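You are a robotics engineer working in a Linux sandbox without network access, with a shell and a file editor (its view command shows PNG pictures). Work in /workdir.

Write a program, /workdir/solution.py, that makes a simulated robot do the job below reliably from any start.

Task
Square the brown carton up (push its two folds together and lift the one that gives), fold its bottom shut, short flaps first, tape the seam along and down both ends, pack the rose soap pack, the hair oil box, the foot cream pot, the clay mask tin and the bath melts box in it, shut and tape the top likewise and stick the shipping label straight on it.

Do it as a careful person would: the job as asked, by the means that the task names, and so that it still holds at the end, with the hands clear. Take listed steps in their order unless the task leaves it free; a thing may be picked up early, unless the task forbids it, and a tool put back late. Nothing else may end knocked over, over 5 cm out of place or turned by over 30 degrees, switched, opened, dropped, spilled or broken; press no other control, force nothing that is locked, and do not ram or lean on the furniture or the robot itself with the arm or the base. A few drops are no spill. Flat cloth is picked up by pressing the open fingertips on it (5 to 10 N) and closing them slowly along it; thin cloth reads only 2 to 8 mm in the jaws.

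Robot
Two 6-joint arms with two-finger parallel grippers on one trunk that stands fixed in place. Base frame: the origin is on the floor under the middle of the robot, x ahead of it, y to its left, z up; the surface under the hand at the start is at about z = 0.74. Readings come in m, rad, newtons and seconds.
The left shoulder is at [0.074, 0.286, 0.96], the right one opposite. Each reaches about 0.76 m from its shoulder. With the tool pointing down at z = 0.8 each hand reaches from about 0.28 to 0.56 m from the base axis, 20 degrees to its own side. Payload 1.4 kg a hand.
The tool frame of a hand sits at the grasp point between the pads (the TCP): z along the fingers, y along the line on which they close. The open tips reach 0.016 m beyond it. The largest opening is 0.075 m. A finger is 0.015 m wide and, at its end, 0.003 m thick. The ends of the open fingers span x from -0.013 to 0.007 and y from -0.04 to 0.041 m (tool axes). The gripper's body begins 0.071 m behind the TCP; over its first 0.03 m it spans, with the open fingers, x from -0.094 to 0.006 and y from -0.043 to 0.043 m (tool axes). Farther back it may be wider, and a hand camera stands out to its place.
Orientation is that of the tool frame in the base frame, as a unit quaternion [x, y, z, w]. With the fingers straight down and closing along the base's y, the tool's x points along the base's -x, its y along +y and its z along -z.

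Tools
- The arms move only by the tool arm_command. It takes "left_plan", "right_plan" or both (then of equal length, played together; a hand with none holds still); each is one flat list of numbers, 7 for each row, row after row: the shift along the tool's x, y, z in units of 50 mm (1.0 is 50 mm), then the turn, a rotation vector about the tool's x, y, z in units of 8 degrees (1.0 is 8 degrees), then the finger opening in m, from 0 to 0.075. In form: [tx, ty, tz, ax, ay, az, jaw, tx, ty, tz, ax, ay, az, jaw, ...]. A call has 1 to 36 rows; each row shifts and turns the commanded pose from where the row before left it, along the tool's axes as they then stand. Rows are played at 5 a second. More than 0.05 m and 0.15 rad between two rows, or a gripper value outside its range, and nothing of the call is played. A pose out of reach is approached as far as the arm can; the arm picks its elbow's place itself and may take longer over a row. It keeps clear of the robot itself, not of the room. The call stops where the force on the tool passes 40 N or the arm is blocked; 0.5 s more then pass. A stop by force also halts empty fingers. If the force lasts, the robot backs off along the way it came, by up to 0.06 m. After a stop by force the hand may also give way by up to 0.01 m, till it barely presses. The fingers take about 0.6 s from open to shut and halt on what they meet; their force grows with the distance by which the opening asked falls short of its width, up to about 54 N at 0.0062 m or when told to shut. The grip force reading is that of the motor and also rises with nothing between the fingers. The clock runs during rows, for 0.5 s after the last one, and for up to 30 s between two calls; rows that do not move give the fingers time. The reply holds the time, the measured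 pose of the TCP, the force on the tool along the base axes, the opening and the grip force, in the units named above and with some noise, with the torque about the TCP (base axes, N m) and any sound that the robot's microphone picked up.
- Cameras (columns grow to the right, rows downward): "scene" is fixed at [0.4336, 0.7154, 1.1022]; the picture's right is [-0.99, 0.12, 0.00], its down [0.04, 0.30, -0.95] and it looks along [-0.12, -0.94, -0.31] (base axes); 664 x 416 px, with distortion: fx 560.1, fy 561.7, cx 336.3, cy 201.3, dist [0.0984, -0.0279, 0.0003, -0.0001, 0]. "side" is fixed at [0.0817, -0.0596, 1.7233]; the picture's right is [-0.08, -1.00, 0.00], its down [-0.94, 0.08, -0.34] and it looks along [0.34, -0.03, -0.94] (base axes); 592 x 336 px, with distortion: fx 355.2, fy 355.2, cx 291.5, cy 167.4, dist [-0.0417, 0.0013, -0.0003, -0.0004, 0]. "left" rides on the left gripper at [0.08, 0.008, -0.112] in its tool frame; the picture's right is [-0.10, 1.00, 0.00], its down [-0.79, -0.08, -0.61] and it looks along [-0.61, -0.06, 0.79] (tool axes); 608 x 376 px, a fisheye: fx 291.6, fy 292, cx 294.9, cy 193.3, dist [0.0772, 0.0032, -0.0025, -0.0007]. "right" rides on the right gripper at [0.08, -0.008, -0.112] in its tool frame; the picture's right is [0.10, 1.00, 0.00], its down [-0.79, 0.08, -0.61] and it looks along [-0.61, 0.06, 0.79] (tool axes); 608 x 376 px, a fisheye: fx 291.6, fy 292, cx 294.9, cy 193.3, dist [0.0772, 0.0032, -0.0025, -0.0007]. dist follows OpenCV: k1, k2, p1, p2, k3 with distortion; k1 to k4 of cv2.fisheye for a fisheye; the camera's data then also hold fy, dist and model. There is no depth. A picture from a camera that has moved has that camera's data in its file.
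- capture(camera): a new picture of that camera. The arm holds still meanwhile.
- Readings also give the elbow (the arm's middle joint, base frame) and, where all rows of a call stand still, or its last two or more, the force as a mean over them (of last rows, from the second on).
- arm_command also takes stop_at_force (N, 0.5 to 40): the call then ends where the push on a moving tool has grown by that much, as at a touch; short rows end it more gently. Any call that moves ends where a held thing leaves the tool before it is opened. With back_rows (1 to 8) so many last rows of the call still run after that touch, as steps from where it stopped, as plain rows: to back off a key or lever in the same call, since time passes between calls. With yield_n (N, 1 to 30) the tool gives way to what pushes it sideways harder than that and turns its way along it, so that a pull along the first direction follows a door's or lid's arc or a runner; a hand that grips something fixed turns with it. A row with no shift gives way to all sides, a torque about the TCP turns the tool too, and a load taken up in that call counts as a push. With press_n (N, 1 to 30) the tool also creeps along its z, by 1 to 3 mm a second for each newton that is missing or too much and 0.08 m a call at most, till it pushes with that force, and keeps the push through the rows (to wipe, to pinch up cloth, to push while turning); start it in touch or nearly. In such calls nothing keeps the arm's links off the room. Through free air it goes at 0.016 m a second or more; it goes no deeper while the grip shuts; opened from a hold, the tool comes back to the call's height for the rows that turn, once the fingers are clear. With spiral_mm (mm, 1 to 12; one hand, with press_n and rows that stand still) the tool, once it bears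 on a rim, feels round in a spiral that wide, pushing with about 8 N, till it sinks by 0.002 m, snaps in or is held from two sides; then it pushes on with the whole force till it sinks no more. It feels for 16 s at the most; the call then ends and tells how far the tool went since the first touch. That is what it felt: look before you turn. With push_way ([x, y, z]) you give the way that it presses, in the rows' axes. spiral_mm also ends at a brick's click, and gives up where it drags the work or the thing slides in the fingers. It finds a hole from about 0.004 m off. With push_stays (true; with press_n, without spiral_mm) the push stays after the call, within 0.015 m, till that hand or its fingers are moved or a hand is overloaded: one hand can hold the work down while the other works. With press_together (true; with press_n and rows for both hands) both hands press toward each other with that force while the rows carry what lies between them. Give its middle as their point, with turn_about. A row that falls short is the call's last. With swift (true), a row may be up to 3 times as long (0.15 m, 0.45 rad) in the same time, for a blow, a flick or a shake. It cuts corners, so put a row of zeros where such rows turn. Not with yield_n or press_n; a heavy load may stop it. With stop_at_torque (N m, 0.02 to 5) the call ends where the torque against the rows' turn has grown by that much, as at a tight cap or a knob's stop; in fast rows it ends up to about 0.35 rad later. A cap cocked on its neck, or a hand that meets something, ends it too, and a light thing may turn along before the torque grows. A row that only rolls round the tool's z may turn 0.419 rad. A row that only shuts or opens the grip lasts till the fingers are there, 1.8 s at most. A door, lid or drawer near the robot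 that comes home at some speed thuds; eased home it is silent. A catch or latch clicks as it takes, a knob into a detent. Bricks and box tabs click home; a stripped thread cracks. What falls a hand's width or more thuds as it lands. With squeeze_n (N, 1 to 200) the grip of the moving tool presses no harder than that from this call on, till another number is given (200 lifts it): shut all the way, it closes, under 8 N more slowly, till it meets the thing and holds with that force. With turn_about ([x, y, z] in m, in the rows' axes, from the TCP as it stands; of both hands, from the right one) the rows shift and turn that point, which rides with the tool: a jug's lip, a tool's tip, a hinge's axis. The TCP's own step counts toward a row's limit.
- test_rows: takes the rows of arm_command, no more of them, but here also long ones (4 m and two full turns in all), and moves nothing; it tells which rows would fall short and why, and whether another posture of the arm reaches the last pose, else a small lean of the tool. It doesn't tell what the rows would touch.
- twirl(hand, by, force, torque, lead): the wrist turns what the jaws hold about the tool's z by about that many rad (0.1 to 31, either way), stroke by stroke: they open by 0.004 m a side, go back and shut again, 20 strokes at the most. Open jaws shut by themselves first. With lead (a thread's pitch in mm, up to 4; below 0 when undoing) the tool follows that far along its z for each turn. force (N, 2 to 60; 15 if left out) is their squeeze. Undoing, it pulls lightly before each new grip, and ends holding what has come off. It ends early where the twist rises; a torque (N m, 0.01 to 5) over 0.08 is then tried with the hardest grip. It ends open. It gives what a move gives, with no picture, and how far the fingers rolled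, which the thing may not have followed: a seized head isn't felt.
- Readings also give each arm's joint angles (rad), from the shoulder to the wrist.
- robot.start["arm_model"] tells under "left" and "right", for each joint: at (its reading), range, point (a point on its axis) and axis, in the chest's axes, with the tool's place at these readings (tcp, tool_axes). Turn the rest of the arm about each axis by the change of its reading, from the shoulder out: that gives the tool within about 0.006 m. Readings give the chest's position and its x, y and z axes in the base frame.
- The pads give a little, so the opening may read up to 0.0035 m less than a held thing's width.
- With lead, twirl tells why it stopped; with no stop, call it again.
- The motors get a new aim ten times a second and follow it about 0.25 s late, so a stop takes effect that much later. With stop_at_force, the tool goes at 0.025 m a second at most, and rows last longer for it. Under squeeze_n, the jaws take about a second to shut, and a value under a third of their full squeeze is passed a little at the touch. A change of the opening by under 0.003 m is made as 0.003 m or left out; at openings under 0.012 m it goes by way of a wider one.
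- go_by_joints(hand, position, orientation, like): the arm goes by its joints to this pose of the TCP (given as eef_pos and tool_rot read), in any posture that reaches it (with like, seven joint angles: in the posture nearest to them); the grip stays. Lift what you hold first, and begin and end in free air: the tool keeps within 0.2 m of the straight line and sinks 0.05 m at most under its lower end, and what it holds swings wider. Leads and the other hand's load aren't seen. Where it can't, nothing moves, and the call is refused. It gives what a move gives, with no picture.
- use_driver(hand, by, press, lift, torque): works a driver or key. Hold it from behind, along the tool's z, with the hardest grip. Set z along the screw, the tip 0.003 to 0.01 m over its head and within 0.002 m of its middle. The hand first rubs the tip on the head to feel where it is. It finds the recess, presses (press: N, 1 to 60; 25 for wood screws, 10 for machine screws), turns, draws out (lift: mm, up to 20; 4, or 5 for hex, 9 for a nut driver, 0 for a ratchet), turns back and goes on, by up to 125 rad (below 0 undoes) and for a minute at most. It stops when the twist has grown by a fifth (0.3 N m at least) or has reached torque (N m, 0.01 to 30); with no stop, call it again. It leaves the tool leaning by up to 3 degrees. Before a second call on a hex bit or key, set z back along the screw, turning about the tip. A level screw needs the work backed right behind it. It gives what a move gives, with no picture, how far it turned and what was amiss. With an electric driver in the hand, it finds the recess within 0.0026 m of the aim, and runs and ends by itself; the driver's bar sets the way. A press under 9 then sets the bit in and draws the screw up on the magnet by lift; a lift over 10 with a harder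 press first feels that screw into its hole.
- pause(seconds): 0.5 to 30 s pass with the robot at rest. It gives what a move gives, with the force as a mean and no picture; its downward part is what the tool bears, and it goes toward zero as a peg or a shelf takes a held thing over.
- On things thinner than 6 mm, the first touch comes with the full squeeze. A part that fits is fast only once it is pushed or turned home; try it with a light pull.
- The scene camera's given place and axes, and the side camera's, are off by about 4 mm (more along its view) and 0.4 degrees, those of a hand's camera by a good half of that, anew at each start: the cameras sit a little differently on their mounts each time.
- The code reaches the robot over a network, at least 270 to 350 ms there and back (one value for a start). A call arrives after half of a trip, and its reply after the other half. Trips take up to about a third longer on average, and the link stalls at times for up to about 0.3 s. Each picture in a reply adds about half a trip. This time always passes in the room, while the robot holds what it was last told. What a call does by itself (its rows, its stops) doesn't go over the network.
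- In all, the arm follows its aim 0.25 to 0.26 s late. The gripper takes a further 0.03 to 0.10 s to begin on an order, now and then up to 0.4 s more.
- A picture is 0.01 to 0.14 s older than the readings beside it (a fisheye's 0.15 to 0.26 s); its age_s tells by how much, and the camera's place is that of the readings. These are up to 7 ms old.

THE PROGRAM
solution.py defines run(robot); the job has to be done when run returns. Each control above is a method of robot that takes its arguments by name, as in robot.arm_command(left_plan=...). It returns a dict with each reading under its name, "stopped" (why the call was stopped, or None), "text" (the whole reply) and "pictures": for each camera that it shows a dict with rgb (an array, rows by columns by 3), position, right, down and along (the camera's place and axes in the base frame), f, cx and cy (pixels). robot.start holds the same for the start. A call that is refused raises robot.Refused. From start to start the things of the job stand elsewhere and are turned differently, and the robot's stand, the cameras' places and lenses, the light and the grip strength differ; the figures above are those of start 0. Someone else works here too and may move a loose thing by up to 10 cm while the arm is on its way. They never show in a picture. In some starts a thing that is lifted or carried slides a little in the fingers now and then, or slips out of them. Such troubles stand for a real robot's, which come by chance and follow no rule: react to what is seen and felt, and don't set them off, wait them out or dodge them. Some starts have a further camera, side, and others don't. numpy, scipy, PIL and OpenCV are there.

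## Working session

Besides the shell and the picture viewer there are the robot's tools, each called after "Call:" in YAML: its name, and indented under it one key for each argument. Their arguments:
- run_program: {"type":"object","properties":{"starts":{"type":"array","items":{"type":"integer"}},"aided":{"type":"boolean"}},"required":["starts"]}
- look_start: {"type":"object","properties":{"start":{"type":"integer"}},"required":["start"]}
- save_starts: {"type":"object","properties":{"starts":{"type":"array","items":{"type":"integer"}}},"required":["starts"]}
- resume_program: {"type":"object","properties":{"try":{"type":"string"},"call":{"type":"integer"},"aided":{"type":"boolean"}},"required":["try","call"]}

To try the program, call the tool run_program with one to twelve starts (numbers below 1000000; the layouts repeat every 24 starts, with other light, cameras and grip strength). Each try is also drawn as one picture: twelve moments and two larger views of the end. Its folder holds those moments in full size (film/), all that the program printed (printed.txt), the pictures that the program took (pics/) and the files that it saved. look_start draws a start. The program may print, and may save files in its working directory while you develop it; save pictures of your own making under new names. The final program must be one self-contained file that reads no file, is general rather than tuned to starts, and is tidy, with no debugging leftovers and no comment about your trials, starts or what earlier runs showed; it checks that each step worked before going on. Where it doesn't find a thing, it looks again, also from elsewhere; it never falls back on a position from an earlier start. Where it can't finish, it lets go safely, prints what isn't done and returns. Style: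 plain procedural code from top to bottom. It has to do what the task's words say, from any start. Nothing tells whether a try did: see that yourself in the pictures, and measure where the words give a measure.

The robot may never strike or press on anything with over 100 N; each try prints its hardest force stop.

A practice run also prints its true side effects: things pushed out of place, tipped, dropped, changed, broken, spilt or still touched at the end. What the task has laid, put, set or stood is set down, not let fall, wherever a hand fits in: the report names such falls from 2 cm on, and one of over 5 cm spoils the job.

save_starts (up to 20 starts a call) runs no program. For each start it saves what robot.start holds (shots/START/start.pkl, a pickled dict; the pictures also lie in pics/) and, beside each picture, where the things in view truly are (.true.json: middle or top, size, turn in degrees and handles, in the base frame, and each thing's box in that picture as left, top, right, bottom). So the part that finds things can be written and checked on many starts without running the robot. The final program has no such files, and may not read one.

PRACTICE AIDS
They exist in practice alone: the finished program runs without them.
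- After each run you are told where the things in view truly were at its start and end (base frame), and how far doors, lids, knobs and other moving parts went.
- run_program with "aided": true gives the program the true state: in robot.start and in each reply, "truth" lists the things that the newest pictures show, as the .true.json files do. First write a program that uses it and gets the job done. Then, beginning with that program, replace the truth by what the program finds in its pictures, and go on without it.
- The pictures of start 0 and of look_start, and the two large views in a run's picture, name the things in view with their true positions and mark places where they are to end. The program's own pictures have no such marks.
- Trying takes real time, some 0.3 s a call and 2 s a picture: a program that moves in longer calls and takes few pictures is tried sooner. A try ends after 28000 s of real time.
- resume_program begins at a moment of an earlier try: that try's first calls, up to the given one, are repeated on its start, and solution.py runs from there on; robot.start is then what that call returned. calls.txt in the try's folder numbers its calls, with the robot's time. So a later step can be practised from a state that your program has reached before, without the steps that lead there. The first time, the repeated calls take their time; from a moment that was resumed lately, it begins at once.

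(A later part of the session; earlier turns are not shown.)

```bash
cd /workdir; cat src/p4_vision.py src/p5_fit.py src/p6_things.py
```

```text
# ------------------------------------------------------------------ pictures

def given_frame(shot):
    R = np.array([shot["right"], shot["down"], shot["along"]], float).T
    return frame(shot["position"], Rotation.from_matrix(R).as_matrix())


def camera_frame(pic, fault):
    """Where a camera truly was, given the faults of its arm or of its stand."""
    if pic["name"] in HANDS:
        tool = true_chain(pic["name"], pic["q"], fault)[0]
        return tool @ S["mount"][pic["name"]] @ nudge(fault[12:18])
    return pic["given"] @ nudge(fault)


def project(pic, points, T=None):
    T = pic["T"] if T is None else T
    seen = (points - T[:3, 3]) @ T[:3, :3]
    k = pic["dist"]
    if pic["model"] == "fisheye":
        r = np.hypot(seen[..., 0], seen[..., 1]) + 1e-12
        t = np.arctan2(r, seen[..., 2])
        scale = t * np.polyval([*k[::-1], 1], np.minimum(t * t, 2.5)) / r
        x, y = seen[..., 0] * scale, seen[..., 1] * scale
    else:
        depth = np.maximum(seen[..., 2], 1e-3)
        a, b = seen[..., 0] / depth, seen[..., 1] / depth
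        r2 = np.minimum(a * a + b * b, 1.5)
        scale = np.polyval([k[4], k[1], k[0], 1], r2)
        x = a * scale + 2 * k[2] * a * b + k[3] * (r2 + 2 * a * a)
        y = b * scale + 2 * k[3] * a * b + k[2] * (r2 + 2 * b * b)
    return np.stack([pic["f"] * x + pic["cx"], pic["fy"] * y + pic["cy"]], -1)


def sight_lines(pic, pixels):
    """Directions through pixels, in the camera's axes."""
    K = np.array([[pic["f"], 0, pic["cx"]], [0, pic["fy"], pic["cy"]], [0, 0, 1]])
    lens = cv2.fisheye if pic["model"] == "fisheye" else cv2
    plain = lens.undistortPoints(np.reshape(pixels, (-1, 1, 2)).astype(float), K, pic["dist"])
    return unit(np.c_[plain[:, 0], np.ones(len(plain))])


def develop(pic):
    """Place the camera by the present calibration, and blot out the robot."""
    name = pic["name"]
    pic["T"] = camera_frame(pic, S["fault"][name])
    pic["eye"] = pic["T"][:3, 3]
    pic["free"] = np.ones(pic["rgb"].shape[:2], np.uint8)
    for hand, (q, opening) in pic["arms"].items():
        balls = arm_balls(hand, q, opening, with_load=False)
        balls = balls if pic["held"][hand] is None else np.vstack(
            [balls, put(true_chain(hand, q)[0], pic["held"][hand])])
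        balls[:, 3] += 0.002 if hand == name else 0.007
        rays = balls[:, :3] - pic["eye"]
        balls = balls[unit(rays) @ pic["T"][:3, 2] > 0.2]
        rays = balls[:, :3] - pic["eye"]
        across = unit(np.cross(rays, pic["T"][:3, 1]))
        rim = sum(wave(np.arange(0, 360, 30))[:, None] * side[:, None]
                  for wave, side in ((cos, across), (sin, unit(np.cross(rays, across)))))
        outlines = project(pic, balls[:, None, :3] + 1.05 * balls[:, None, 3:] * rim)
        for outline in outlines[np.linalg.norm(rays, axis=1) > 1.5 * balls[:, 3]]:
            cv2.fillConvexPoly(pic["free"], outline.clip(-9999, 9999).astype(np.int32), 0)
    logs = np.log(cv2.GaussianBlur(pic["rgb"].astype(np.float32), (0, 0), 0.7) + 8)
    pic["tone"] = logs @ np.float32([[1 / 3, 1, 0], [1 / 3, -1, 1], [1 / 3, 0, -1]])
    return pic


def snap(name):
    """A new picture. Its tone holds brightness, redness and yellowness as logarithms."""
    shot = S["robot"].capture(camera=name)["pictures"][name]
    pic = {key: shot[key] for key in ("rgb", "f", "cx", "cy")}
    pic.update(name=name, given=given_frame(shot), fy=shot.get("fy", shot["f"]),
               model=shot.get("model"), dist=np.array(shot.get("dist", np.zeros(5)), float),
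               arms={hand: (joints(hand), width(hand)) for hand in HANDS},
               held=dict(S["held"]))
    if name in HANDS:
        pic["q"] = solve_arm(name, pic["given"] @ inverse(S["mount"][name]))[0]
    #D keep_pic(pic)
    return develop(pic)


def fixed_cameras():
    return [name for name in S["fault"] if name not in HANDS]


# ------------------------------------------------- fitting shapes to pictures

def prism(corners):
    """Face normals, edges and the two faces at each edge of a unit prism."""
    n = len(corners)
    ring = np.c_[corners, np.zeros(n)]
    middles = (ring + np.roll(ring, -1, 0)) / 2
    normals = np.vstack([middles / (middles ** 2).sum(1)[:, None], Z, -Z])
    edges, faces = [], []
    for k in range(n):
        a, b = ring[k], ring[(k + 1) % n]
        edges += [(a + Z, b + Z), (a - Z, b - Z), (a - Z, a + Z)]
        faces += [(k, n), (k, n + 1), (k, (k - 1) % n)]
    return normals, np.array(edges), np.array(faces)


PRISMS = {False: prism(np.array([[1, 1], [-1, 1], [-1, -1], [1, -1]])),
          True: prism(1.005 * np.c_[cos(np.arange(20) * 18), sin(np.arange(20) * 18)])}


def crosses(eye, ends, shape):
    """Which of the lines from the eye to the ends pass through a block."""
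    T, half, is_round = shape
    normals = PRISMS[is_round][0] / np.maximum(half - 0.0005, 0.0002) @ T[:3, :3].T
    rate = (ends - eye) @ normals.T + 1e-12
    t = (1 - normals @ (eye - T[:3, 3])) / rate
    enter, leave = np.where(rate < 0, t, 0).max(1), np.where(rate > 0, t, 1).min(1)
    return enter < leave


def in_view(pic, points):
    """Pixels of points, and whether they are in the picture and not behind the robot."""
    pixels = project(pic, points)
    column, row = np.moveaxis(np.round(pixels).astype(int), -1, 0)
    rows, columns = pic["free"].shape
    inside = (column > 2) & (column < columns - 3) & (row > 2) & (row < rows - 3)
    inside &= unit(points - pic["eye"]) @ pic["T"][:3, 2] > (0.4 if pic["name"] in HANDS else 0.7)
    column, row = column * inside, row * inside
    return (row, column), inside & (pic["free"][row, column] > 0)


def edge_marks(pic, blocks, cover):
    """Marks along the edges that should show: their block, place on it and direction."""
    marks = []
    for k, (T, half, is_round) in enumerate(blocks):
        normals, edges, faces = PRISMS[is_round]
        eye = apply(inverse(T), pic["eye"])
        facing = (normals @ (eye / half) > 1)[faces].sum(1)
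        sharp = (half.min() > 0.005) & ~(is_round & (faces[:, 1] < len(normals) - 2))
        spacing = max(0.007, 9 * np.linalg.norm(eye) / pic["f"])
        for a, b in edges[(facing == 1) | (facing == 2) & sharp] * half:
            length = np.linalg.norm(b - a)
            n = int(length / spacing + 0.5) or int(is_round and length > 0.003)
            marks += [[k, *(a + (b - a) * (i + 0.5) / n), *(b - a) / length] for i in range(n)]
    marks = np.array(marks).reshape(-1, 7)
    points = mark_points(blocks, marks)
    rays = unit(points - pic["eye"])
    keep = in_view(pic, points)[1]
    for k, shape in enumerate(blocks):
        keep &= (marks[:, 0] == k) | ~crosses(pic["eye"], points + 0.02 * rays, shape)
    for shape in cover:
        keep &= ~crosses(pic["eye"], points - 0.002 * rays, shape)
    return marks[keep]


def mark_points(blocks, marks, along=0.0):
    T = np.array([shape[0] for shape in blocks])[marks[:, 0].astype(int)]
    return np.einsum("nij,nj->ni", T[:, :3, :3], marks[:, 1:4] + along * marks[:, 4:]) + T[:, :3, 3]


def find_edges(pic, blocks, marks, reach):
    """For each mark the best edge within reach pixels: its pixel, normal and weight."""
    at = project(pic, mark_points(blocks, marks))
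    along = unit(project(pic, mark_points(blocks, marks, 0.001)) - at)
    normal = along[:, ::-1] * [1, -1]
    offsets = np.arange(-reach - 1.5, reach + 1.6, 0.5)
    spots = (at[:, None, None] + offsets[:, None, None] * normal[:, None, None]
             + np.arange(-2, 3)[:, None] * along[:, None, None])
    maps = np.float32(spots.reshape(len(at), -1, 2))
    tone = cv2.remap(pic["tone"], maps, None, cv2.INTER_LINEAR).reshape(len(at), -1, 5, 3).mean(2)
    free = cv2.remap(pic["free"], maps, None, cv2.INTER_NEAREST).reshape(len(at), -1, 5).min(2)
    change = np.linalg.norm((tone[:, 4:] - tone[:, :-4]) * [0.5, 2.2, 1.3], axis=2)
    change *= free[:, 4:] * free[:, :-4]
    before, here, after = change[:, :-2], change[:, 1:-1], change[:, 2:]
    offsets = offsets[3:-3]
    score = (np.minimum(here, 0.3) ** 0.7 * (here >= before) * (here > after)
             * np.exp(-0.85 * (offsets / reach) ** 2))
    best = np.arange(len(at)), score.argmax(1)
    fine = 0.25 * (after - before)[best] / np.maximum((2 * here - after - before)[best], 1e-6)
    weight = np.clip((here[best] - 0.03) / 0.08, 0, 1) * (score[best] > 0)
    return at + normal * (offsets[best[1]] + np.clip(fine, -1, 1))[:, None], normal, weight


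def robust_step(misses, v, prior, spread, weights, scale):
    """One Gauss-Newton step that pays little heed to misses well over scale."""
    now = misses(v)
    slopes = np.array([(misses(v + d) - now) * 1000 for d in np.diag(spread) / 1000]).T
    step = np.zeros(len(v))
    for _ in range(6):
        w = weights / (1 + ((now + slopes @ step) / scale) ** 2) / (2.5 * scale) ** 2
        normal = slopes.T @ (slopes * w[:, None]) + np.eye(len(v))
        step = -np.linalg.solve(normal, slopes.T @ (now * w) + (v - prior) / spread)
    return v + step * spread, now + slopes @ step, spread * np.diag(np.linalg.inv(normal)) ** 0.5


def sightings(pics, blocks, cover, reach):
    """The edges near a shape's own. In close views, millimetres stand in for pixels."""
    found = []
    for k, pic in enumerate(pics):
        marks = edge_marks(pic, blocks, cover)
        if len(marks):
            away = np.median(np.linalg.norm(mark_points(blocks, marks) - pic["eye"], axis=1))
            zoom = np.clip(pic["f"] / away / 1000, 1, 2.5)
            pixels, normals, weights = find_edges(pic, blocks, marks, reach * zoom)
            found.append((k, marks, pixels, normals / zoom, weights))
    return found


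def edge_misses(pics, frames, blocks, found):
    return np.concatenate([
        ((project(pics[k], mark_points(blocks, marks), frames[k]) - pixels) * normals).sum(1)
        for k, marks, pixels, normals, _ in found])


def fit(pics, shape, guess, spread, cover=(), reaches=(8, 5, 3, 2.5)):
    """Fit shape(*values) to the edges. Gives the values, the share of edges met and the doubt."""
    v, spread = np.array(guess, float), np.array(spread, float)
    frames = [pic["T"] for pic in pics]
    for reach in reaches:
        found = sightings(pics, shape(*v), cover, reach)
        if not found:
            return v, 0.0, spread
        weights = np.concatenate([each[-1] for each in found])
        v, left, doubt = robust_step(lambda w: edge_misses(pics, frames, shape(*w), found),
                                     v, np.array(guess), spread, weights, 0.3 * reach)
    return v, (weights * (np.abs(left) < 1.4)).sum() / (len(weights) + 10), doubt


def balance(pics):
    """Take each camera's white from the bare table, which is less red than the carton on it."""
    spots = grid(np.arange(0.3, 0.64, 0.01), np.arange(-0.6, 0.15, 0.01), [TABLE])
    for name in {pic["name"] for pic in pics}:
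        tones = np.vstack([pic["tone"][row[seen], column[seen]] for pic in pics
                           for (row, column), seen in [in_view(pic, spots)] if pic["name"] == name])
        reds = np.arange(-0.3, 0.5, 0.005)[:, None]
        wood, carton = (np.abs(tones[:, 1] - reds - more) < 0.025 for more in (0, 0.115))
        tones = tones[wood[np.argmax(wood.sum(1) * carton.sum(1))]]
        S["white"][name] = np.median(tones[tones[:, 0] > np.percentile(tones[:, 0], 40)], 0)


def likeness(pic, colours):
    """How much each pixel is like one of some colours (mean tone, spread)."""
    tone = pic["tone"] - np.float32(S["white"][pic["name"]])
    return np.max([np.exp(-0.5 * (((tone - np.float32(mean)) / np.float32(spread)) ** 2).sum(2))
                   for mean, spread in colours], 0)


def filling(blocks, n=4):
    """Points that fill some blocks."""
    points = []
    for T, half, is_round in blocks:
        cube = grid(*[np.linspace(-0.85, 0.85, n) if size > 0.006 else [0] for size in half])
        if is_round:
            cube = cube[np.hypot(cube[:, 0], cube[:, 1]) < 0.95]
        points.append(apply(T, cube * half))
    return np.vstack(points)


def colour_scores(pics, maps, points):
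    """For each set of points (sets, points, 3), how well it lies on its colour."""
    total, count = 0.0, 0.15 * points.shape[1]
    for pic, like in zip(pics, maps):
        pixels, seen = in_view(pic, points)
        total, count = total + (like[pixels] * seen).sum(1), count + seen.sum(1)
    return total / count


def search(pics, parts, places, steps, count=1):
    """The level places (x, y, yaw) at which parts (points, colours, weight) show best."""
    maps = [[likeness(pic, colours) for pic in pics] for _, colours, _ in parts]

    def scores_of(some):
        frames = flat(*some.T)
        return np.prod([(colour_scores(pics, like, apply(frames, points)) + 0.01) ** weight
                        for (points, _, weight), like in zip(parts, maps)], 0)

    places = np.array(places, float)
    scores, found = scores_of(places), []
    while len(found) < count and scores.max() > -1:
        best = places[scores.argmax()]
        scores[np.linalg.norm((places - best) * [1, 1, 0.001], axis=1) < 0.07] = -1
        for part in (0.5, 0.25, 0.125):
            near = best + part * grid(*[(-d, 0, d) if d else (0,) for d in steps])
            values = scores_of(near)
            best = near[values.argmax()]
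        found.append((best, values.max()))
    return found


# ------------------------------------------------------ the things of the job

# Colours are lists of (tone over that of the table, spread).
CARD = [((-0.4, 0.125, 0.155), (0.7, 0.055, 0.11))]
WOOD = [((-0.1, 0, 0.02), (0.45, 0.05, 0.08))]
TEAL = [((-0.6, -0.62, -0.14), (0.6, 0.2, 0.1))]
TAPE = [((-0.5, 0.25, 0.4), (0.6, 0.1, 0.16))]
PAPER = [((0.28, -0.07, -0.16), (0.5, 0.06, 0.09))]
SLATE = [((-1.2, -0.11, -0.2), (0.4, 0.07, 0.1))]
# Size, whether round, and colours.
GOODS = {
    "rose soap pack": ((0.078, 0.05, 0.028), False, [((0.1, 0.07, -0.17), (0.6, 0.06, 0.07)),
                                                     ((-0.7, 0.45, -0.25), (0.6, 0.2, 0.12))]),
    "hair oil box": ((0.092, 0.034, 0.034), False, [((-0.2, 0.1, 0.5), (0.7, 0.08, 0.14))]),
    "foot cream pot": ((0.05, 0.05, 0.038), True, [((0.3, -0.07, -0.18), (0.4, 0.06, 0.09))]),
    "clay mask tin": ((0.054, 0.054, 0.028), True, [((-0.5, -0.39, 0.08), (0.6, 0.12, 0.13))]),
    "bath melts box": ((0.056, 0.046, 0.036), False, [((-0.4, -0.22, -0.39), (0.8, 0.07, 0.11))])}
GUN_HEIGHT = TABLE + 0.03


def lying_frame(x, y, yaw, shear):
    """The middle of a carton whose near wall lies on the table at (x, y)."""
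    middle = HALF_WIDTH * np.array([cos(shear), 0, sin(shear)]) + BOARD * Z
    return flat(x, y, yaw, TABLE) @ frame(middle, turn(X, 90))


def flat_carton(x, y, yaw):
    """Two layers of board, each of a short and a long panel with their flaps."""
    blocks = []
    for start, end, low, slope in ((-0.105, 0.105, 0, 0), (0.105, 0.255, 0, 2),
                                   (-0.105, 0.045, 0.004, 2), (0.045, 0.255, 0.009, 0)):
        panel = flat(x, y, yaw, TABLE) @ frame([start, 0, low], turn(Y, -slope))
        reach = HALF_HEIGHT + FLAP - 0.002 * slope
        blocks.append(block((0, end - start), (-reach, reach), (0, BOARD), panel))
    return blocks


def good_blocks(name, x, y, yaw, z=TABLE):
    (length, across, height), is_round, _ = GOODS[name]
    return [block((-length / 2, length / 2), (-across / 2, across / 2), (0, height),
                  flat(x, y, yaw, z), is_round)]


def feeder_blocks(x, y, yaw):
    """The label at (x, y), with its length along the heading, and the feeder under it."""
    T = flat(x, y, yaw, TABLE)
    return [block((-0.057, 0.057), (-0.038, 0.038), (0.0748, 0.0754), T),
            block((-0.022, 0.085), (-0.06, 0.06), (0, 0.074), T)]


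def gun_blocks(x, y, yaw):
    """Roll, handle and roller of the tape gun that lies with its roller at (x, y)."""
    T = flat(x, y, yaw, GUN_HEIGHT)
    return [block((-0.157, -0.049), (0.006, 0.114), (-0.024, 0.024), T, True),
            block((-0.29, -0.163), (0.0205, 0.0425), (-0.016, 0.018), T),
            block((-0.012, 0.012), (-0.012, 0.012), (-0.024, 0.024), T, True)]


def card_blocks(x, y, yaw):
    """The instruction card that leans at the back of the table, and the room behind it."""
    T = flat(x, y, yaw, TABLE)
    return [block((0, 0.003), (-0.21, 0.21), (0, 0.3), T @ frame(R=turn(Y, 27))),
            block((0.03, 0.3), (-0.21, 0.21), (0, 0.04), T)]


def ring(x, y, z, along, across, n=10):
    angles = np.arange(n) * 360 / n
    return np.c_[x + along * cos(angles), y + across * sin(angles), np.full(n, z)]


def look_of(name):
    """A thing's shape, its coloured parts, and the headings (from, to, step) it may have."""
    if name == "carton":
        return flat_carton, [(filling(flat_carton(0, 0, 0)[2:]), CARD, 1)], (-130, -45, 12)
    if name == "card":
        before = np.vstack([grid([-0.02], np.linspace(-0.2, 0.2, 7), [TABLE]),
                            grid([0, 0.03], [-0.24, 0.24], [TABLE])])
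        return (lambda x, y, yaw: card_blocks(x, y, yaw)[:1],
                [(filling(card_blocks(0, 0, 0)[:1], 5), PAPER, 0.7), (before, WOOD, 0.3)],
                (-30, 31, 10))
    if name == "gun":
        top = GUN_HEIGHT + 0.024
        return gun_blocks, [(filling(gun_blocks(0, 0, 0)[1:2], 3), TEAL, 0.4),
                            (ring(-0.103, 0.06, top, 0.022, 0.022, 6), TEAL, 0.3),
                            (ring(-0.103, 0.06, top, 0.046, 0.046), TAPE, 0.3)], (-50, 70, 10)
    if name == "label":
        label, feeder = feeder_blocks(0, 0, 0)
        return (lambda x, y, yaw: feeder_blocks(x, y, yaw)[:1],
                [(filling([label]), PAPER, 0.5), (filling([feeder], 3), SLATE + PAPER, 0.3),
                 (ring(0.03, 0, TABLE + 0.02, 0.05, 0.05), SLATE, 0.2)], (-60, 70, 15))
    (length, across, height), is_round, colours = GOODS[name]
    around = ring(0, 0, TABLE, 0.6 * length + 0.025, 0.6 * across + 0.025)
    return (lambda x, y, yaw: good_blocks(name, x, y, yaw),
            [(filling(good_blocks(name, 0, 0, 0), 3), colours, 0.65), (around, WOOD, 0.35)],
            (0, 1, 0) if is_round else (0, 180, 30))


def locate(name, pics, xs, ys, count=3):
    """The best place of a thing within ranges of x and y, and how well it fits there."""
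    shape, parts, (first, last, step) = look_of(name)
    cover = [b for other, some in S["things"].items() if other != name for b in some]
    pitch = 0.02 if name in GOODS else 0.03
    places = grid(np.arange(*xs, pitch), np.arange(*ys, pitch), np.arange(first, last, step or 1))
    middle = np.mean([T[:3, 3] for T, _, _ in shape(0, 0, 0)], 0)
    taken = block_gap(put(flat(*places.T), np.array([[*middle, 0.015]])), cover) < 0
    places, best = places[~taken | taken.all()], (-1.0, None)
    starts = search(pics, parts, places, (pitch, pitch, step), count)
    if last == 180:
        starts += [(starts[0][0] + [0, 0, more], starts[0][1]) for more in (-22, 22, 90)]
    for place, colour in starts:
        place, share, _ = fit(pics, shape, place, (0.015, 0.015, step or 0.01), cover,
                              (12, 8, 5, 3, 2.5))
        best = max(best, (min(colour, 0.4) * 2.5 * share, place), key=lambda each: each[0])
    return best[1], best[0]


def table_edge(pics):
    """How far ahead the table begins."""
    xs = np.arange(0.1, 0.5, 0.004)
    lines = grid(xs, np.arange(-0.5, 0.15, 0.02), [TABLE]).reshape(len(xs), -1, 3)
    wood = colour_scores(pics, [likeness(pic, WOOD) for pic in pics], lines)
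    return xs[np.argmax(wood[4:] - wood[:-4] + 0.5 * wood[4:] - xs[:-4] - wood[:-4]) + 2]


def remember(name, place):
    whole = {"label": feeder_blocks, "card": card_blocks}.get(name, look_of(name)[0])
    S["places"][name], S["things"][name] = place, whole(*place)
```

```bash
cd /workdir; cat src/p7_survey.py src/p8_track.py src/p9a_square.py src/p9b_stand.py
```

```text
# ------------------------------------------------------- survey and calibration

# Postures (degrees) that look at the table and show up the faults of each joint.
SURVEY = {
    "left": [[8, 30, 129, 73, 19, 45], [0, 26, 158, -77, 16, 68], [15, 44, 123, -71, 28, -98],
             [13, 57, 48, 72, 32, -81], [36, 37, 74, 50, 52, 56], [62, 46, 65, 75, 120, 67],
             [74, 47, 71, 79, 132, -79], [68, 49, 65, 60, 140, -106],
             [52, -27, 164, -36, 130, -38], [42, -27, 149, -21, 77, 111]],
    "right": [[-8, -28, 138, 64, 95, 54], [-22, -8, 168, -26, 32, 57], [-20, 11, 166, -54, 29, -104],
              [-22, -19, 125, 14, 49, -93], [-17, 54, 44, 79, 86, -75], [-3, 58, 47, 79, 46, 58],
              [54, 40, 97, 68, 151, 39], [71, 37, 102, -5, 168, 108], [68, 31, 114, 77, 145, -96],
              [20, 0, 110, 50, 95, 0]]}


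def survey_pictures():
    S["things"] = {"unseen": [block((0.15, 0.9), (-0.8, 0.8), (TABLE, 0.83))],
                   "card": card_blocks(0.53, -0.4, 0) + card_blocks(0.53, 0, 0)}
    for hand in HANDS:
        park(hand)
    pics = [snap(name) for name in fixed_cameras()]
    for hand in HANDS:
        for q in np.radians(SURVEY[hand]):
            travel(hand, true_chain(hand, q)[0], exact=False)
            pics.append(snap(hand))
        park(hand)
    return pics


# An arm's faults: joint offsets, footing, camera mount, sag and play of the joints.
USUAL_FAULT = np.r_[0, 0.25, 0, 0, 0, 0, 0.001, 0, 0, 0, -0.85, 0, 0.001, 0, 0.001, 0, 0, 0,
                    0.037, 0.043, 0.37, 0.7, 0.1, 0.04, 0, 0.11, 0.08, 0.05]
FAULT_SPREAD = np.r_[0.5, 0.4, 0.4, 3, 2, 2, [0.0012] * 3, 0.1, 0.4, 0.01, 0.0015, 0.0015,
                     0.0025, [0.2] * 3, 0.01, 0.03, 0.07, 0.2, 0.4, [0.06] * 5]
STAND_SPREAD = np.r_[[0.005] * 3, [0.4] * 3]


def matched_features(pics):
    """Pairs of sight lines (picture, picture, line, line) to the same spot of the room."""
    sift = cv2.SIFT_create(contrastThreshold=0.02)
    features = {}
    for k, pic in enumerate(pics):
        if pic["name"] in HANDS:
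            grey = cv2.resize(cv2.cvtColor(pic["rgb"], cv2.COLOR_RGB2GRAY), None,
                              fx=1.5, fy=1.5, interpolation=cv2.INTER_CUBIC)
            free = cv2.resize(cv2.erode(pic["free"], np.ones((7, 7))), grey.shape[::-1])
            spots, looks = sift.detectAndCompute(grey, free)
            if len(spots) > 5:
                pixels = (np.array([spot.pt for spot in spots]) + 0.25) / 1.5 - 0.5
                features[k] = sight_lines(pic, pixels), np.sqrt(looks / looks.sum(1)[:, None])
    pairs = []
    for i, j in itertools.combinations(features, 2):
        unlike = 1 - features[i][1] @ features[j][1].T
        best, ranked = unlike.argmin(1), np.sort(unlike, 1)
        good = (ranked[:, 0] < 0.55 * ranked[:, 1]) & (unlike.argmin(0)[best] == range(len(best)))
        a, b = features[i][0][good], features[j][0][best[good]]
        A, B = pics[i]["T"], pics[j]["T"]
        skew = np.cross(a @ A[:3, :3].T, b @ B[:3, :3].T) @ unit(B[:3, 3] - A[:3, 3])
        pairs += [(i, j, *a[k], *b[k]) for k in np.flatnonzero(np.abs(skew) < 0.15)[:40]]
    return np.array(pairs)


def pair_misses(frames, pairs):
    """By how many pixels the two sight lines of each pair pass each other."""
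    A, B = frames[pairs[:, 0].astype(int)], frames[pairs[:, 1].astype(int)]
    a = np.einsum("nij,nj->ni", A[:, :3, :3], pairs[:, 2:5])
    b = np.einsum("nij,nj->ni", B[:, :3, :3], pairs[:, 5:8])
    base = unit(B[:, :3, 3] - A[:, :3, 3])
    norm = np.sqrt(2.001 - (a * base).sum(1) ** 2 - (b * base).sum(1) ** 2)
    return 290 * (np.cross(a, b) * base).sum(1) / norm


def calibrate(pics, pairs, things, reaches):
    """Fit the faults of arms and cameras, and the places of things {name: shape}."""
    cameras = [*HANDS, *fixed_cameras()]
    spreads = [FAULT_SPREAD if name in HANDS else STAND_SPREAD for name in cameras]
    spreads += [[0.02, 0.02, 5]] * len(things)
    cuts = np.cumsum([len(each) for each in spreads])[:-1]
    spread = np.concatenate(spreads)
    v = np.concatenate([S["fault"][name] for name in cameras]
                       + [S["places"][name] for name in things])
    prior = np.r_[USUAL_FAULT, USUAL_FAULT, 0 * v[56:cuts[len(cameras) - 1] if things else None],
                  v[len(v) - 3 * len(things):]]
    groups = {name: [k for k, pic in enumerate(pics) if pic["name"] == name] for name in cameras}

    def unpack(w):
        values = dict(zip([*cameras, *things], np.split(w, cuts)))
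        frames = np.zeros((len(pics), 4, 4))
        for name, group in groups.items():
            every = {key: np.array([pics[k].get(key) for k in group]) for key in ("q", "given")}
            frames[group] = camera_frame(dict(every, name=name), values[name])
        return values, frames, [b for name in things for b in things[name](*values[name])]

    def misses(w):
        _, frames, blocks = unpack(w)
        edges = edge_misses(pics, frames, blocks, found) if found else []
        return np.r_[pair_misses(frames, pairs), edges]

    for reach in reaches:
        found = sightings(pics, unpack(v)[2], (), reach) if things else []
        weights = np.concatenate([np.ones(len(pairs))] + [0.5 * each[-1] for each in found])
        v, left, _ = robust_step(misses, v, prior, spread, weights, 0.3 * reach)
        values, frames, _ = unpack(v)
        for pic, T in zip(pics, frames):
            pic["T"], pic["eye"] = T, T[:3, 3]
        #D log("calibrate", reach, len(pairs), len(left) - len(pairs), np.median(np.abs(left[:len(pairs)])).round(2), np.median(np.abs(left[len(pairs):])).round(2) if found else "")
    S["fault"].update({name: values[name] for name in cameras})
    S["places"].update({name: values[name] for name in things})
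    for pic in pics:
        develop(pic)
    return np.mean(np.abs(left) < 1.5)


def survey(pics):
    """Calibrate arms and cameras on the room, and find all things of the job."""
    S["things"] = {}
    pairs = matched_features(pics)
    calibrate(pics, pairs, {}, (50, 25, 12, 6, 4))
    balance(pics)
    place, quality = locate("carton", pics, (0.22, 0.65), (-0.42, 0.1), 2)
    if quality < 0.15:
        raise Failed("the flat carton is not seen")
    S["places"]["carton"] = place
    calibrate(pics, pairs, {"carton": flat_carton}, (16, 10, 6, 4, 3))
    remember("carton", S["places"]["carton"])
    S["edge"] = edge = table_edge(pics)
    for name in ("card", "label", "gun", *GOODS):
        xs, ys = {"card": ((edge + 0.25, edge + 0.6), (-0.5, 0.15)),
                  "gun": ((edge + 0.2, edge + 0.55), (-0.8, -0.2))}.get(
                      name, ((edge, edge + 0.5), (-0.35, 0.45)))
        place, quality = locate(name, pics, xs, ys)
        #D log("found", name, place, "%.2f" % quality)
        if quality > 0.15:
            remember(name, place)


# ---------------------------------------------------------- keeping track of things
# The carton's frame lies on the table under it: s (axis u) runs along it to the
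# right, and t (axis v) across it, away from the robot.

def axes():
    R = turn(Z, S["places"]["carton"][2])
    return R[:, 0], R[:, 1]


def at(s, t, z):
    return apply(flat(*S["places"]["carton"][:3], TABLE), [s, t, z])


def lying(x, y, yaw, shear):
    return moved(lying_frame(x, y, yaw, shear), carton_blocks(shear, lower=S["lower"]))


def hinge_height():
    """How high the upper rim of the standing carton is over the table."""
    return 2 * HALF_HEIGHT + (BOARD / 2 if S["lower"][0] else FLAP)


def standing(x, y, yaw, shear, *upper):
    T = flat(x, y, yaw, TABLE + hinge_height() - HALF_HEIGHT)
    return moved(T, carton_blocks(shear, upper, S["lower"]))


def expect(shape, *values):
    """Note the form that the carton has, or should have by now."""
    S["shape"], S["places"]["carton"] = shape, np.array(values, float)
    S["things"]["carton"] = shape(*values)


def all_but(*names):
    return [b for name, some in S["things"].items() if name not in names for b in some]


def look_at(hand, target, away=0.2):
    """Bring a hand's camera to where it has a good view of a point."""
    out = unit((target - arm_base(hand)) * [1, 1, 0])

    def viewing(more, swing, lean):
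        way = turn(Z, swing * SIDE[hand]) @ out
        z = sin(lean) * way - cos(lean) * Z
        return [frame(target - (away + more) * z, pointing(z, -way))]

    how, _ = choose(hand, viewing, grid([0, 0.06, 0.12], [0, -25, 25], [35, 20, 50, 5]), enough=0.02)
    travel(hand, viewing(*how)[0], exact=False)


def snaps(*hands):
    return [snap(name) for name in (*fixed_cameras(), *hands)]


def support(pics, blocks, cover):
    """The share of a shape's edges that the pictures show."""
    weights = [each[-1] for each in sightings(pics, blocks, cover, 2)]
    return sum(w.sum() for w in weights) / (sum(len(w) for w in weights) + 10)


def fit_carton(pics, guess):
    spread = [0.015, 0.015, 5, 6, 8, 8, 8, 8][:len(guess)]
    return fit(pics, S["shape"], guess, spread, all_but("carton"), (18, 12, 8, 5, 3, 2.5))[:2]


def search_carton(pics):
    """Guesses at where the carton has got to, by its colour."""
    x, y, yaw, *form = S["places"]["carton"]
    inside = filling(S["shape"](0, 0, 0, *form), 3)
    low, high = inside.min(0), inside.max(0)
    around = ring(*(low + high)[:2] / 2, TABLE, *(high - low)[:2] * 0.65 + 0.02, 16)
    near = np.arange(-0.12, 0.13, 0.03)
    found = search(pics, [(inside, CARD, 0.85), (around, WOOD, 0.15)],
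                   grid(x + near, y + near, yaw + np.arange(-30, 31, 10)), (0.03, 0.03, 10), 2)
    return [np.r_[place + [0, 0, more], form] for place, _ in found for more in (0, -12, 12)]


def see_carton(*hands, scan=()):
    """Find the carton anew, scanning some values (index, choices). Tells whether it has moved."""
    before = S["places"]["carton"]
    for attempt in range(3):
        pics = snaps(*hands)
        values = before.copy()
        for k, choices in scan:
            tries = [np.where(np.arange(len(values)) == k, choice, values) for choice in choices]
            values = max(tries, key=lambda v: support(pics, S["shape"](*v), all_but("carton")))
        values, share = fit_carton(pics, values)
        #D log("   seen", values, "%.2f" % share, compare(values))
        if share < 0.42:
            values, share = max([(values, share)] + [fit_carton(pics, guess)
                                for guess in search_carton(pics)], key=lambda each: each[1])
            #D log("   searched", values, "%.2f" % share, compare(values))
        if share > 0.3:
            expect(S["shape"], *values)
            return np.linalg.norm((values - before)[:3] * [1, 1, 0.003]) > 0.015
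        hands = [hand for hand in HANDS if hand not in S["busy"]]
        for hand in hands:
            look_at(hand, at(0, 0, 0.08), 0.24 + 0.06 * attempt)
    raise Failed("the carton is not seen")


def see_thing(name, *hands):
    """Find a thing on the table anew. Tells whether it has moved."""
    x, y, _ = before = S["places"][name]
    for attempt in range(4):
        pics = snaps(*hands)
        for span, count, needed in ((0.021, 1, 0.5), (0.14 + 0.05 * attempt, 3, 0.3)):
            place, quality = locate(name, pics, (x - span, x + span), (y - span, y + span), count)
            #D log("   seen", name, place, "%.2f" % quality, compare_thing(name, place))
            if quality > needed:
                remember(name, place)
                return attempt > 0 or np.linalg.norm((place - before)[:2]) > 0.015
        hands = [hand for hand in hands or HANDS if hand not in S["busy"]]
        for hand in hands:
            look_at(hand, np.array([x, y, TABLE]) + 0.08 * attempt * turn(Z, 120 * attempt)[0], 0.24)
    raise Failed("the %s is not seen" % name)


def approach(hovers, opening, name="carton"):
    """Bring hands to the poses that hovers() gives, anew if the thing turns out to have moved."""
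    for _ in range(4):
        poses = hovers()
        for hand, T in poses.items():
            travel(hand, T, opening, exact=False)
        if not (see_carton(*poses) if name == "carton" else see_thing(name, *poses)):
            return
    raise Failed("the %s does not stay in its place" % name)


# ------------------------------------------------------- squaring the carton up

def leaning(lean, out):
    """Tool axes that point down, lean toward the carton's left end and reach outward."""
    v = axes()[1]
    return turn(v, lean) @ pointing(sin(out) * v - cos(out) * Z, -v)


def fold_stop(out, t, lean, s=-0.113, z=0.0, push=None):
    """The shut left fingers on the table at the left fold."""
    return touch("left", at(s, t, z), leaning(-lean, out), (0.007, 0.003), push)


def fold_lifter(out, t, s, z, push=None):
    """The shut right fingers with a corner of their end at the right fold."""
    return touch("right", at(s, t, z), leaning(20, out), (0.007, 0.003), push)


def choose_stop():
    def stop_poses(*how):
        return [fold_stop(*how, -0.115, 0.01), fold_stop(*how, -0.125, 0.1)]

    return choose("left", stop_poses, grid([15, 30, 45], [-0.02, -0.045, 0.02], [34, 30, 24]),
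                  0, ("carton", "table", "arm"), 0.008)[0]


def crack_open(level):
    """Push the folds together and lift the right one. Tells whether the carton gave."""
    how = {}

    def lifter_poses(*way):
        return [fold_lifter(*way, s, z) for s, z in ((0.26, 0.01), (0.26, 0.08), (0.18, 0.13))]

    def hovers():
        how["left"] = choose_stop()
        how["right"] = choose("right", lifter_poses, grid([20, 35, 5], [-0.01, -0.035, 0.02]),
                              0, ("carton", "table", "arm"), 0.008)[0]
        return {"left": fold_stop(*how["left"], z=0.09),
                "right": fold_lifter(*how["right"], 0.262, 0.09)}

    approach(hovers, 0.0)
    L, R, u = how["left"], how["right"], axes()[0]
    move(fold_stop(*L, z=0.006), fold_lifter(*R, 0.263, 0.009))
    settle(*HANDS, within=0.001)
    feel("left", -0.012 * Z)
    move(fold_stop(*L, push=-3 * Z), fold_lifter(*R, 0.26, level), step=0.005)
    settle("right", within=0.0007)
    move(right=fold_lifter(*R, 0.254, level), step=0.005)
    settle("right", within=0.0007)

    def pushed(height, newtons):
        reach = np.sqrt(0.36 ** 2 - height ** 2)
        along = (reach * u + height * Z) / 0.36
        return (fold_stop(*L, push=0.7 * max(newtons - 4, 0) * u - (3 + 0.2 * newtons) * Z),
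                fold_lifter(*R, reach - 0.109, height + level, -newtons * along))

    def gap():
        return np.linalg.norm(apply(pose("left"), 0.016 * Z) - apply(pose("right"), 0.016 * Z))

    move(*zip(pushed(0, 0), pushed(0.002, 4), pushed(0.02, 6)), step=0.005)
    move(*pushed(0.08, 7), step=0.015)
    before = gap()
    for newtons in range(13, 32, 3):
        move(*pushed(0.08, newtons), step=0.005)
        gave = gap() < before - 0.001 * newtons
        #D log("   %d N gap %.1f" % (newtons, 1000 * (before - gap())))
        if gave:
            break
    if gave:
        arc = [fold_lifter(*R, 0.103 + 0.15 * cos(shear), 0.003 + 0.15 * sin(shear), -push * u)
               for shear, push in ((45, 5), (62, 3), (50, 0), (25, 0))]
        move([fold_stop(*L, push=-3 * Z)] * len(arc), arc, step=0.015)
    else:
        move(*zip(pushed(0.08, 5), pushed(0.005, 3)), step=0.015)
    move([fold_stop(*L, -0.118, 0.005), fold_stop(*L, -0.12, 0.09)],
         [fold_lifter(*R, 0.262, 0.06), fold_lifter(*R, 0.262, 0.13)])
    return gave


def on_corner(out, t, shear, shift=0.0, push=None):
    """The open right hand on the upper right corner of the lying carton."""
    depth = np.interp(shear, [30, 60, 105, 135], [0.012, 0.02, 0.02, 0.014])
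    lean = np.degrees(np.arcsin(depth / OPEN)) + np.interp(shear, [45, 75], [4, 0])
    s, z = 0.105 + 0.15 * cos(shear), 0.007 + 0.15 * sin(shear) - depth
    if shear > 90 - lean:
        s += (BOARD + (depth - BOARD) * -cos(shear)) / sin(shear)
    else:
        s += BOARD * sin(shear) - (depth - BOARD - BOARD * cos(shear)) * np.tan(np.radians(lean))
    return touch("right", at(s + shift, t, z), leaning(lean, out), (0.007, -OPEN / 2), push)


def lean_over():
    """Lean the opened carton well past square, so that it springs back to square."""
    how = {}

    def corner_poses(*way):
        return [on_corner(*way, shear) for shear in (S["places"]["carton"][3], 60, 90, 135)]

    def hovers():
        how["left"] = choose_stop()
        how["right"] = choose("right", corner_poses, grid([20, 35, 5], [-0.005, -0.03]),
                              OPEN, ("carton", "arm"), 0.008)[0]
        return {"right": shifted(on_corner(*how["right"], S["places"]["carton"][3], 0.025), 0.06 * Z)}

    def crowded(shift):
        points = filling(lying(*at(shift, 0, 0)[:2], yaw, 135)[9:], 6)
        return block_gap(np.c_[points, np.full(len(points), 0.012)], all_but("carton")) < 0

    approach(hovers, OPEN)
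    L, R, u = how["left"], how["right"], axes()[0]
    yaw, first = S["places"]["carton"][2:]
    shift = next((shift for shift in (0, 0.02) if not crowded(shift)), 0.04)
    #D log("   shift", shift)
    travel("left", fold_stop(*L, -0.122, 0.06), 0.0, exact=False)
    go("left", fold_stop(*L, -0.118, 0.006))
    feel("left", -0.012 * Z)
    move(right=[shifted(on_corner(*R, first, 0.025), 0.003 * Z), on_corner(*R, first, 0.005)])
    arc = [on_corner(*R, shear, -0.003, -push * u - down * Z) for shear, push, down in
           ((30, 2, 0), (45, 3, 0), (60, 3, 1), (75, 3, 3), (85, 3, 4)) if shear > min(first, 80)]
    move([fold_stop(*L, -0.116, push=-3 * Z)] * len(arc), arc, step=0.015)
    if shift:
        move([fold_stop(*L, -0.114, 0.003, 2 * u), fold_stop(*L, shift - 0.116, 0.003, 4 * u)],
             [on_corner(*R, 85, 0, -3 * u - 4 * Z), on_corner(*R, 85, shift, -u - 4 * Z)], step=0.01)
    for down in (14, 22, 30):
        move(right=on_corner(*R, 95, shift, -3 * u - down * Z), step=0.008)
        #D show("95"); tru()
        if force("right")[2] > 10:
            break
    move([fold_stop(*L, shift - 0.124, 0.006), fold_stop(*L, shift - 0.135, 0.03)],
         [on_corner(*R, shear, shift, -3 * u - down * Z) for shear in (97, 100)], step=0.012)
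    move(left=[fold_stop(*L, -0.16, 0.11), fold_stop(*L, -0.25, 0.19)])
    move(right=[on_corner(*R, shear, shift, -push * u - down * Z) for shear, push, down in
                ((108, 2, down - 2), (120, 1, down - 6), (134, 0, 5))], step=0.012)
    #D show("deep"); tru()
    wait(15)
    move(right=[on_corner(*R, 120, shift), on_corner(*R, 100, shift),
                shifted(on_corner(*R, 92, shift + 0.01), 0.02 * Z),
                shifted(on_corner(*R, 85, shift + 0.01), 0.1 * Z)], step=0.015)
    expect(lying, *at(shift, 0, 0)[:2], yaw, 85)
    see_carton(*HANDS, scan=[(3, range(60, 112, 5))])


def square_up():
    S["lower"] = (0, 0, 0, 0)
    expect(flat_carton, *S["places"]["carton"])
    for level in (0.0092, 0.0104, 0.0082, 0.0096, 0.011, 0.0088):
        if crack_open(level):
            expect(lying, *at(-0.005, 0, 0)[:2], S["places"]["carton"][2], 20)
            see_carton(*HANDS, scan=[(3, range(2, 40, 3))])
            if S["places"]["carton"][3] > 10:
                break
            expect(flat_carton, *S["places"]["carton"][:3])
    else:
        raise Failed("the carton does not open")
    for enough in (78, 72, 68):
        lean_over()
        if S["places"]["carton"][3] > enough:
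            return
    raise Failed("the carton does not stay square")


# ------------------------------------------------------- standing the carton up

def flap_grip(hinge, yaw, rise, slant=35, s=-0.04, reach=0.053, back=0.0):
    """The left hand, from the left, on a long flap that rises by some degrees from pointing at the robot."""
    u, v, _ = turn(Z, yaw).T
    along = sin(rise) * Z - cos(rise) * v
    z = cos(slant) * u - sin(slant) * along
    return frame(hinge + s * u + reach * along - back * z, pointing(z, -along))


def work_place(best_x):
    """A free place for the standing carton, near to where both hands reach it best."""
    places = grid(np.arange(0.33, 0.5, 0.01), np.arange(-0.34, -0.08, 0.01), [-66, -58, -50])
    floor = grid(np.linspace(-0.11, 0.11, 9), np.linspace(-0.08, 0.08, 7), [TABLE + 0.02], [0])
    balls = put(flat(*places.T), floor)
    crowding = np.maximum(0.025 - block_gap(balls, all_but("carton")), 0)
    overhang = np.maximum(S["edge"] - balls[..., 0].min(1) - 0.02, 0)
    cost = (((places - [best_x, -0.16, -58]) / [0.04, 0.07, 10]) ** 2).sum(1)
    return places[np.argmin(cost + (crowding / 0.008) ** 2 + (overhang / 0.008) ** 2)]


def stand_up(x, y, yaw):
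    """Take the lying carton by its upper flap, let it hang from that and set it down."""
    how = {}

    def grip_at(slant, drop=0.0, back=0.0):
        shear = S["places"]["carton"][3]
        hinge = at(0.15 * cos(shear), -HALF_HEIGHT, 0.005 + 0.15 * sin(shear) - drop)
        return flap_grip(hinge, S["places"]["carton"][2], 25, slant, back=back)

    def hovers():
        how["slant"] = choose("left", lambda slant: [grip_at(slant, 0.022, 0.1), grip_at(slant)],
                              [(35,), (42,), (28,)], 0.05, ("carton", "arm"))[0][0]
        return {"left": grip_at(how["slant"], 0.022, 0.1)}

    park("right")
    approach(hovers, 0.05)
    slant = how["slant"]
    go("left", grip_at(slant, 0.022))
    S["jaw"]["left"] = 0.012
    move(left=grip_at(slant), step=0.006)
    grip("left", 0.0)
    #D show("pinch"); tru()
    first, shear = S["places"]["carton"][2:]
    start = at(0.15 * cos(shear), -HALF_HEIGHT, 0.005 + 0.15 * sin(shear))
    end = apply(flat(x, y, yaw, TABLE), [0.075 * cos(shear), HALF_WIDTH + BOARD / 2, 0.171])

    def lift(part):
        high = (1 - part) * at(0.15 * cos(shear), 0, 0.245) + part * (end + 0.074 * Z)
        return [flap_grip(start + (high - start) * k + 0.02 * sin(180 * k) * Z,
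                          first + (yaw - first) * part * k, 25 + 85 * k, slant)
                for k in np.linspace(0.125, 1, 8)]

    part = next((part for part in (0, 0.35, 0.7)
                 if joints_for("left", np.array(lift(part)))[1].min() > 0.08), 1)
    move(left=lift(part), step=0.02)
    #D log("part", part); show("hanging"); tru()
    move(left=flap_grip(end + 0.06 * Z, yaw, 110, slant), step=0.02)
    move(left=[flap_grip(end + 0.03 * Z, yaw, 103, slant), flap_grip(end + 0.01 * Z, yaw, 95, slant),
               flap_grip(end, yaw, 90, slant)], step=0.012)
    #D show("down"); tru()
    expect(standing, x, y, yaw, shear, 0, 0, 0, 0)
    see_carton("left")
```

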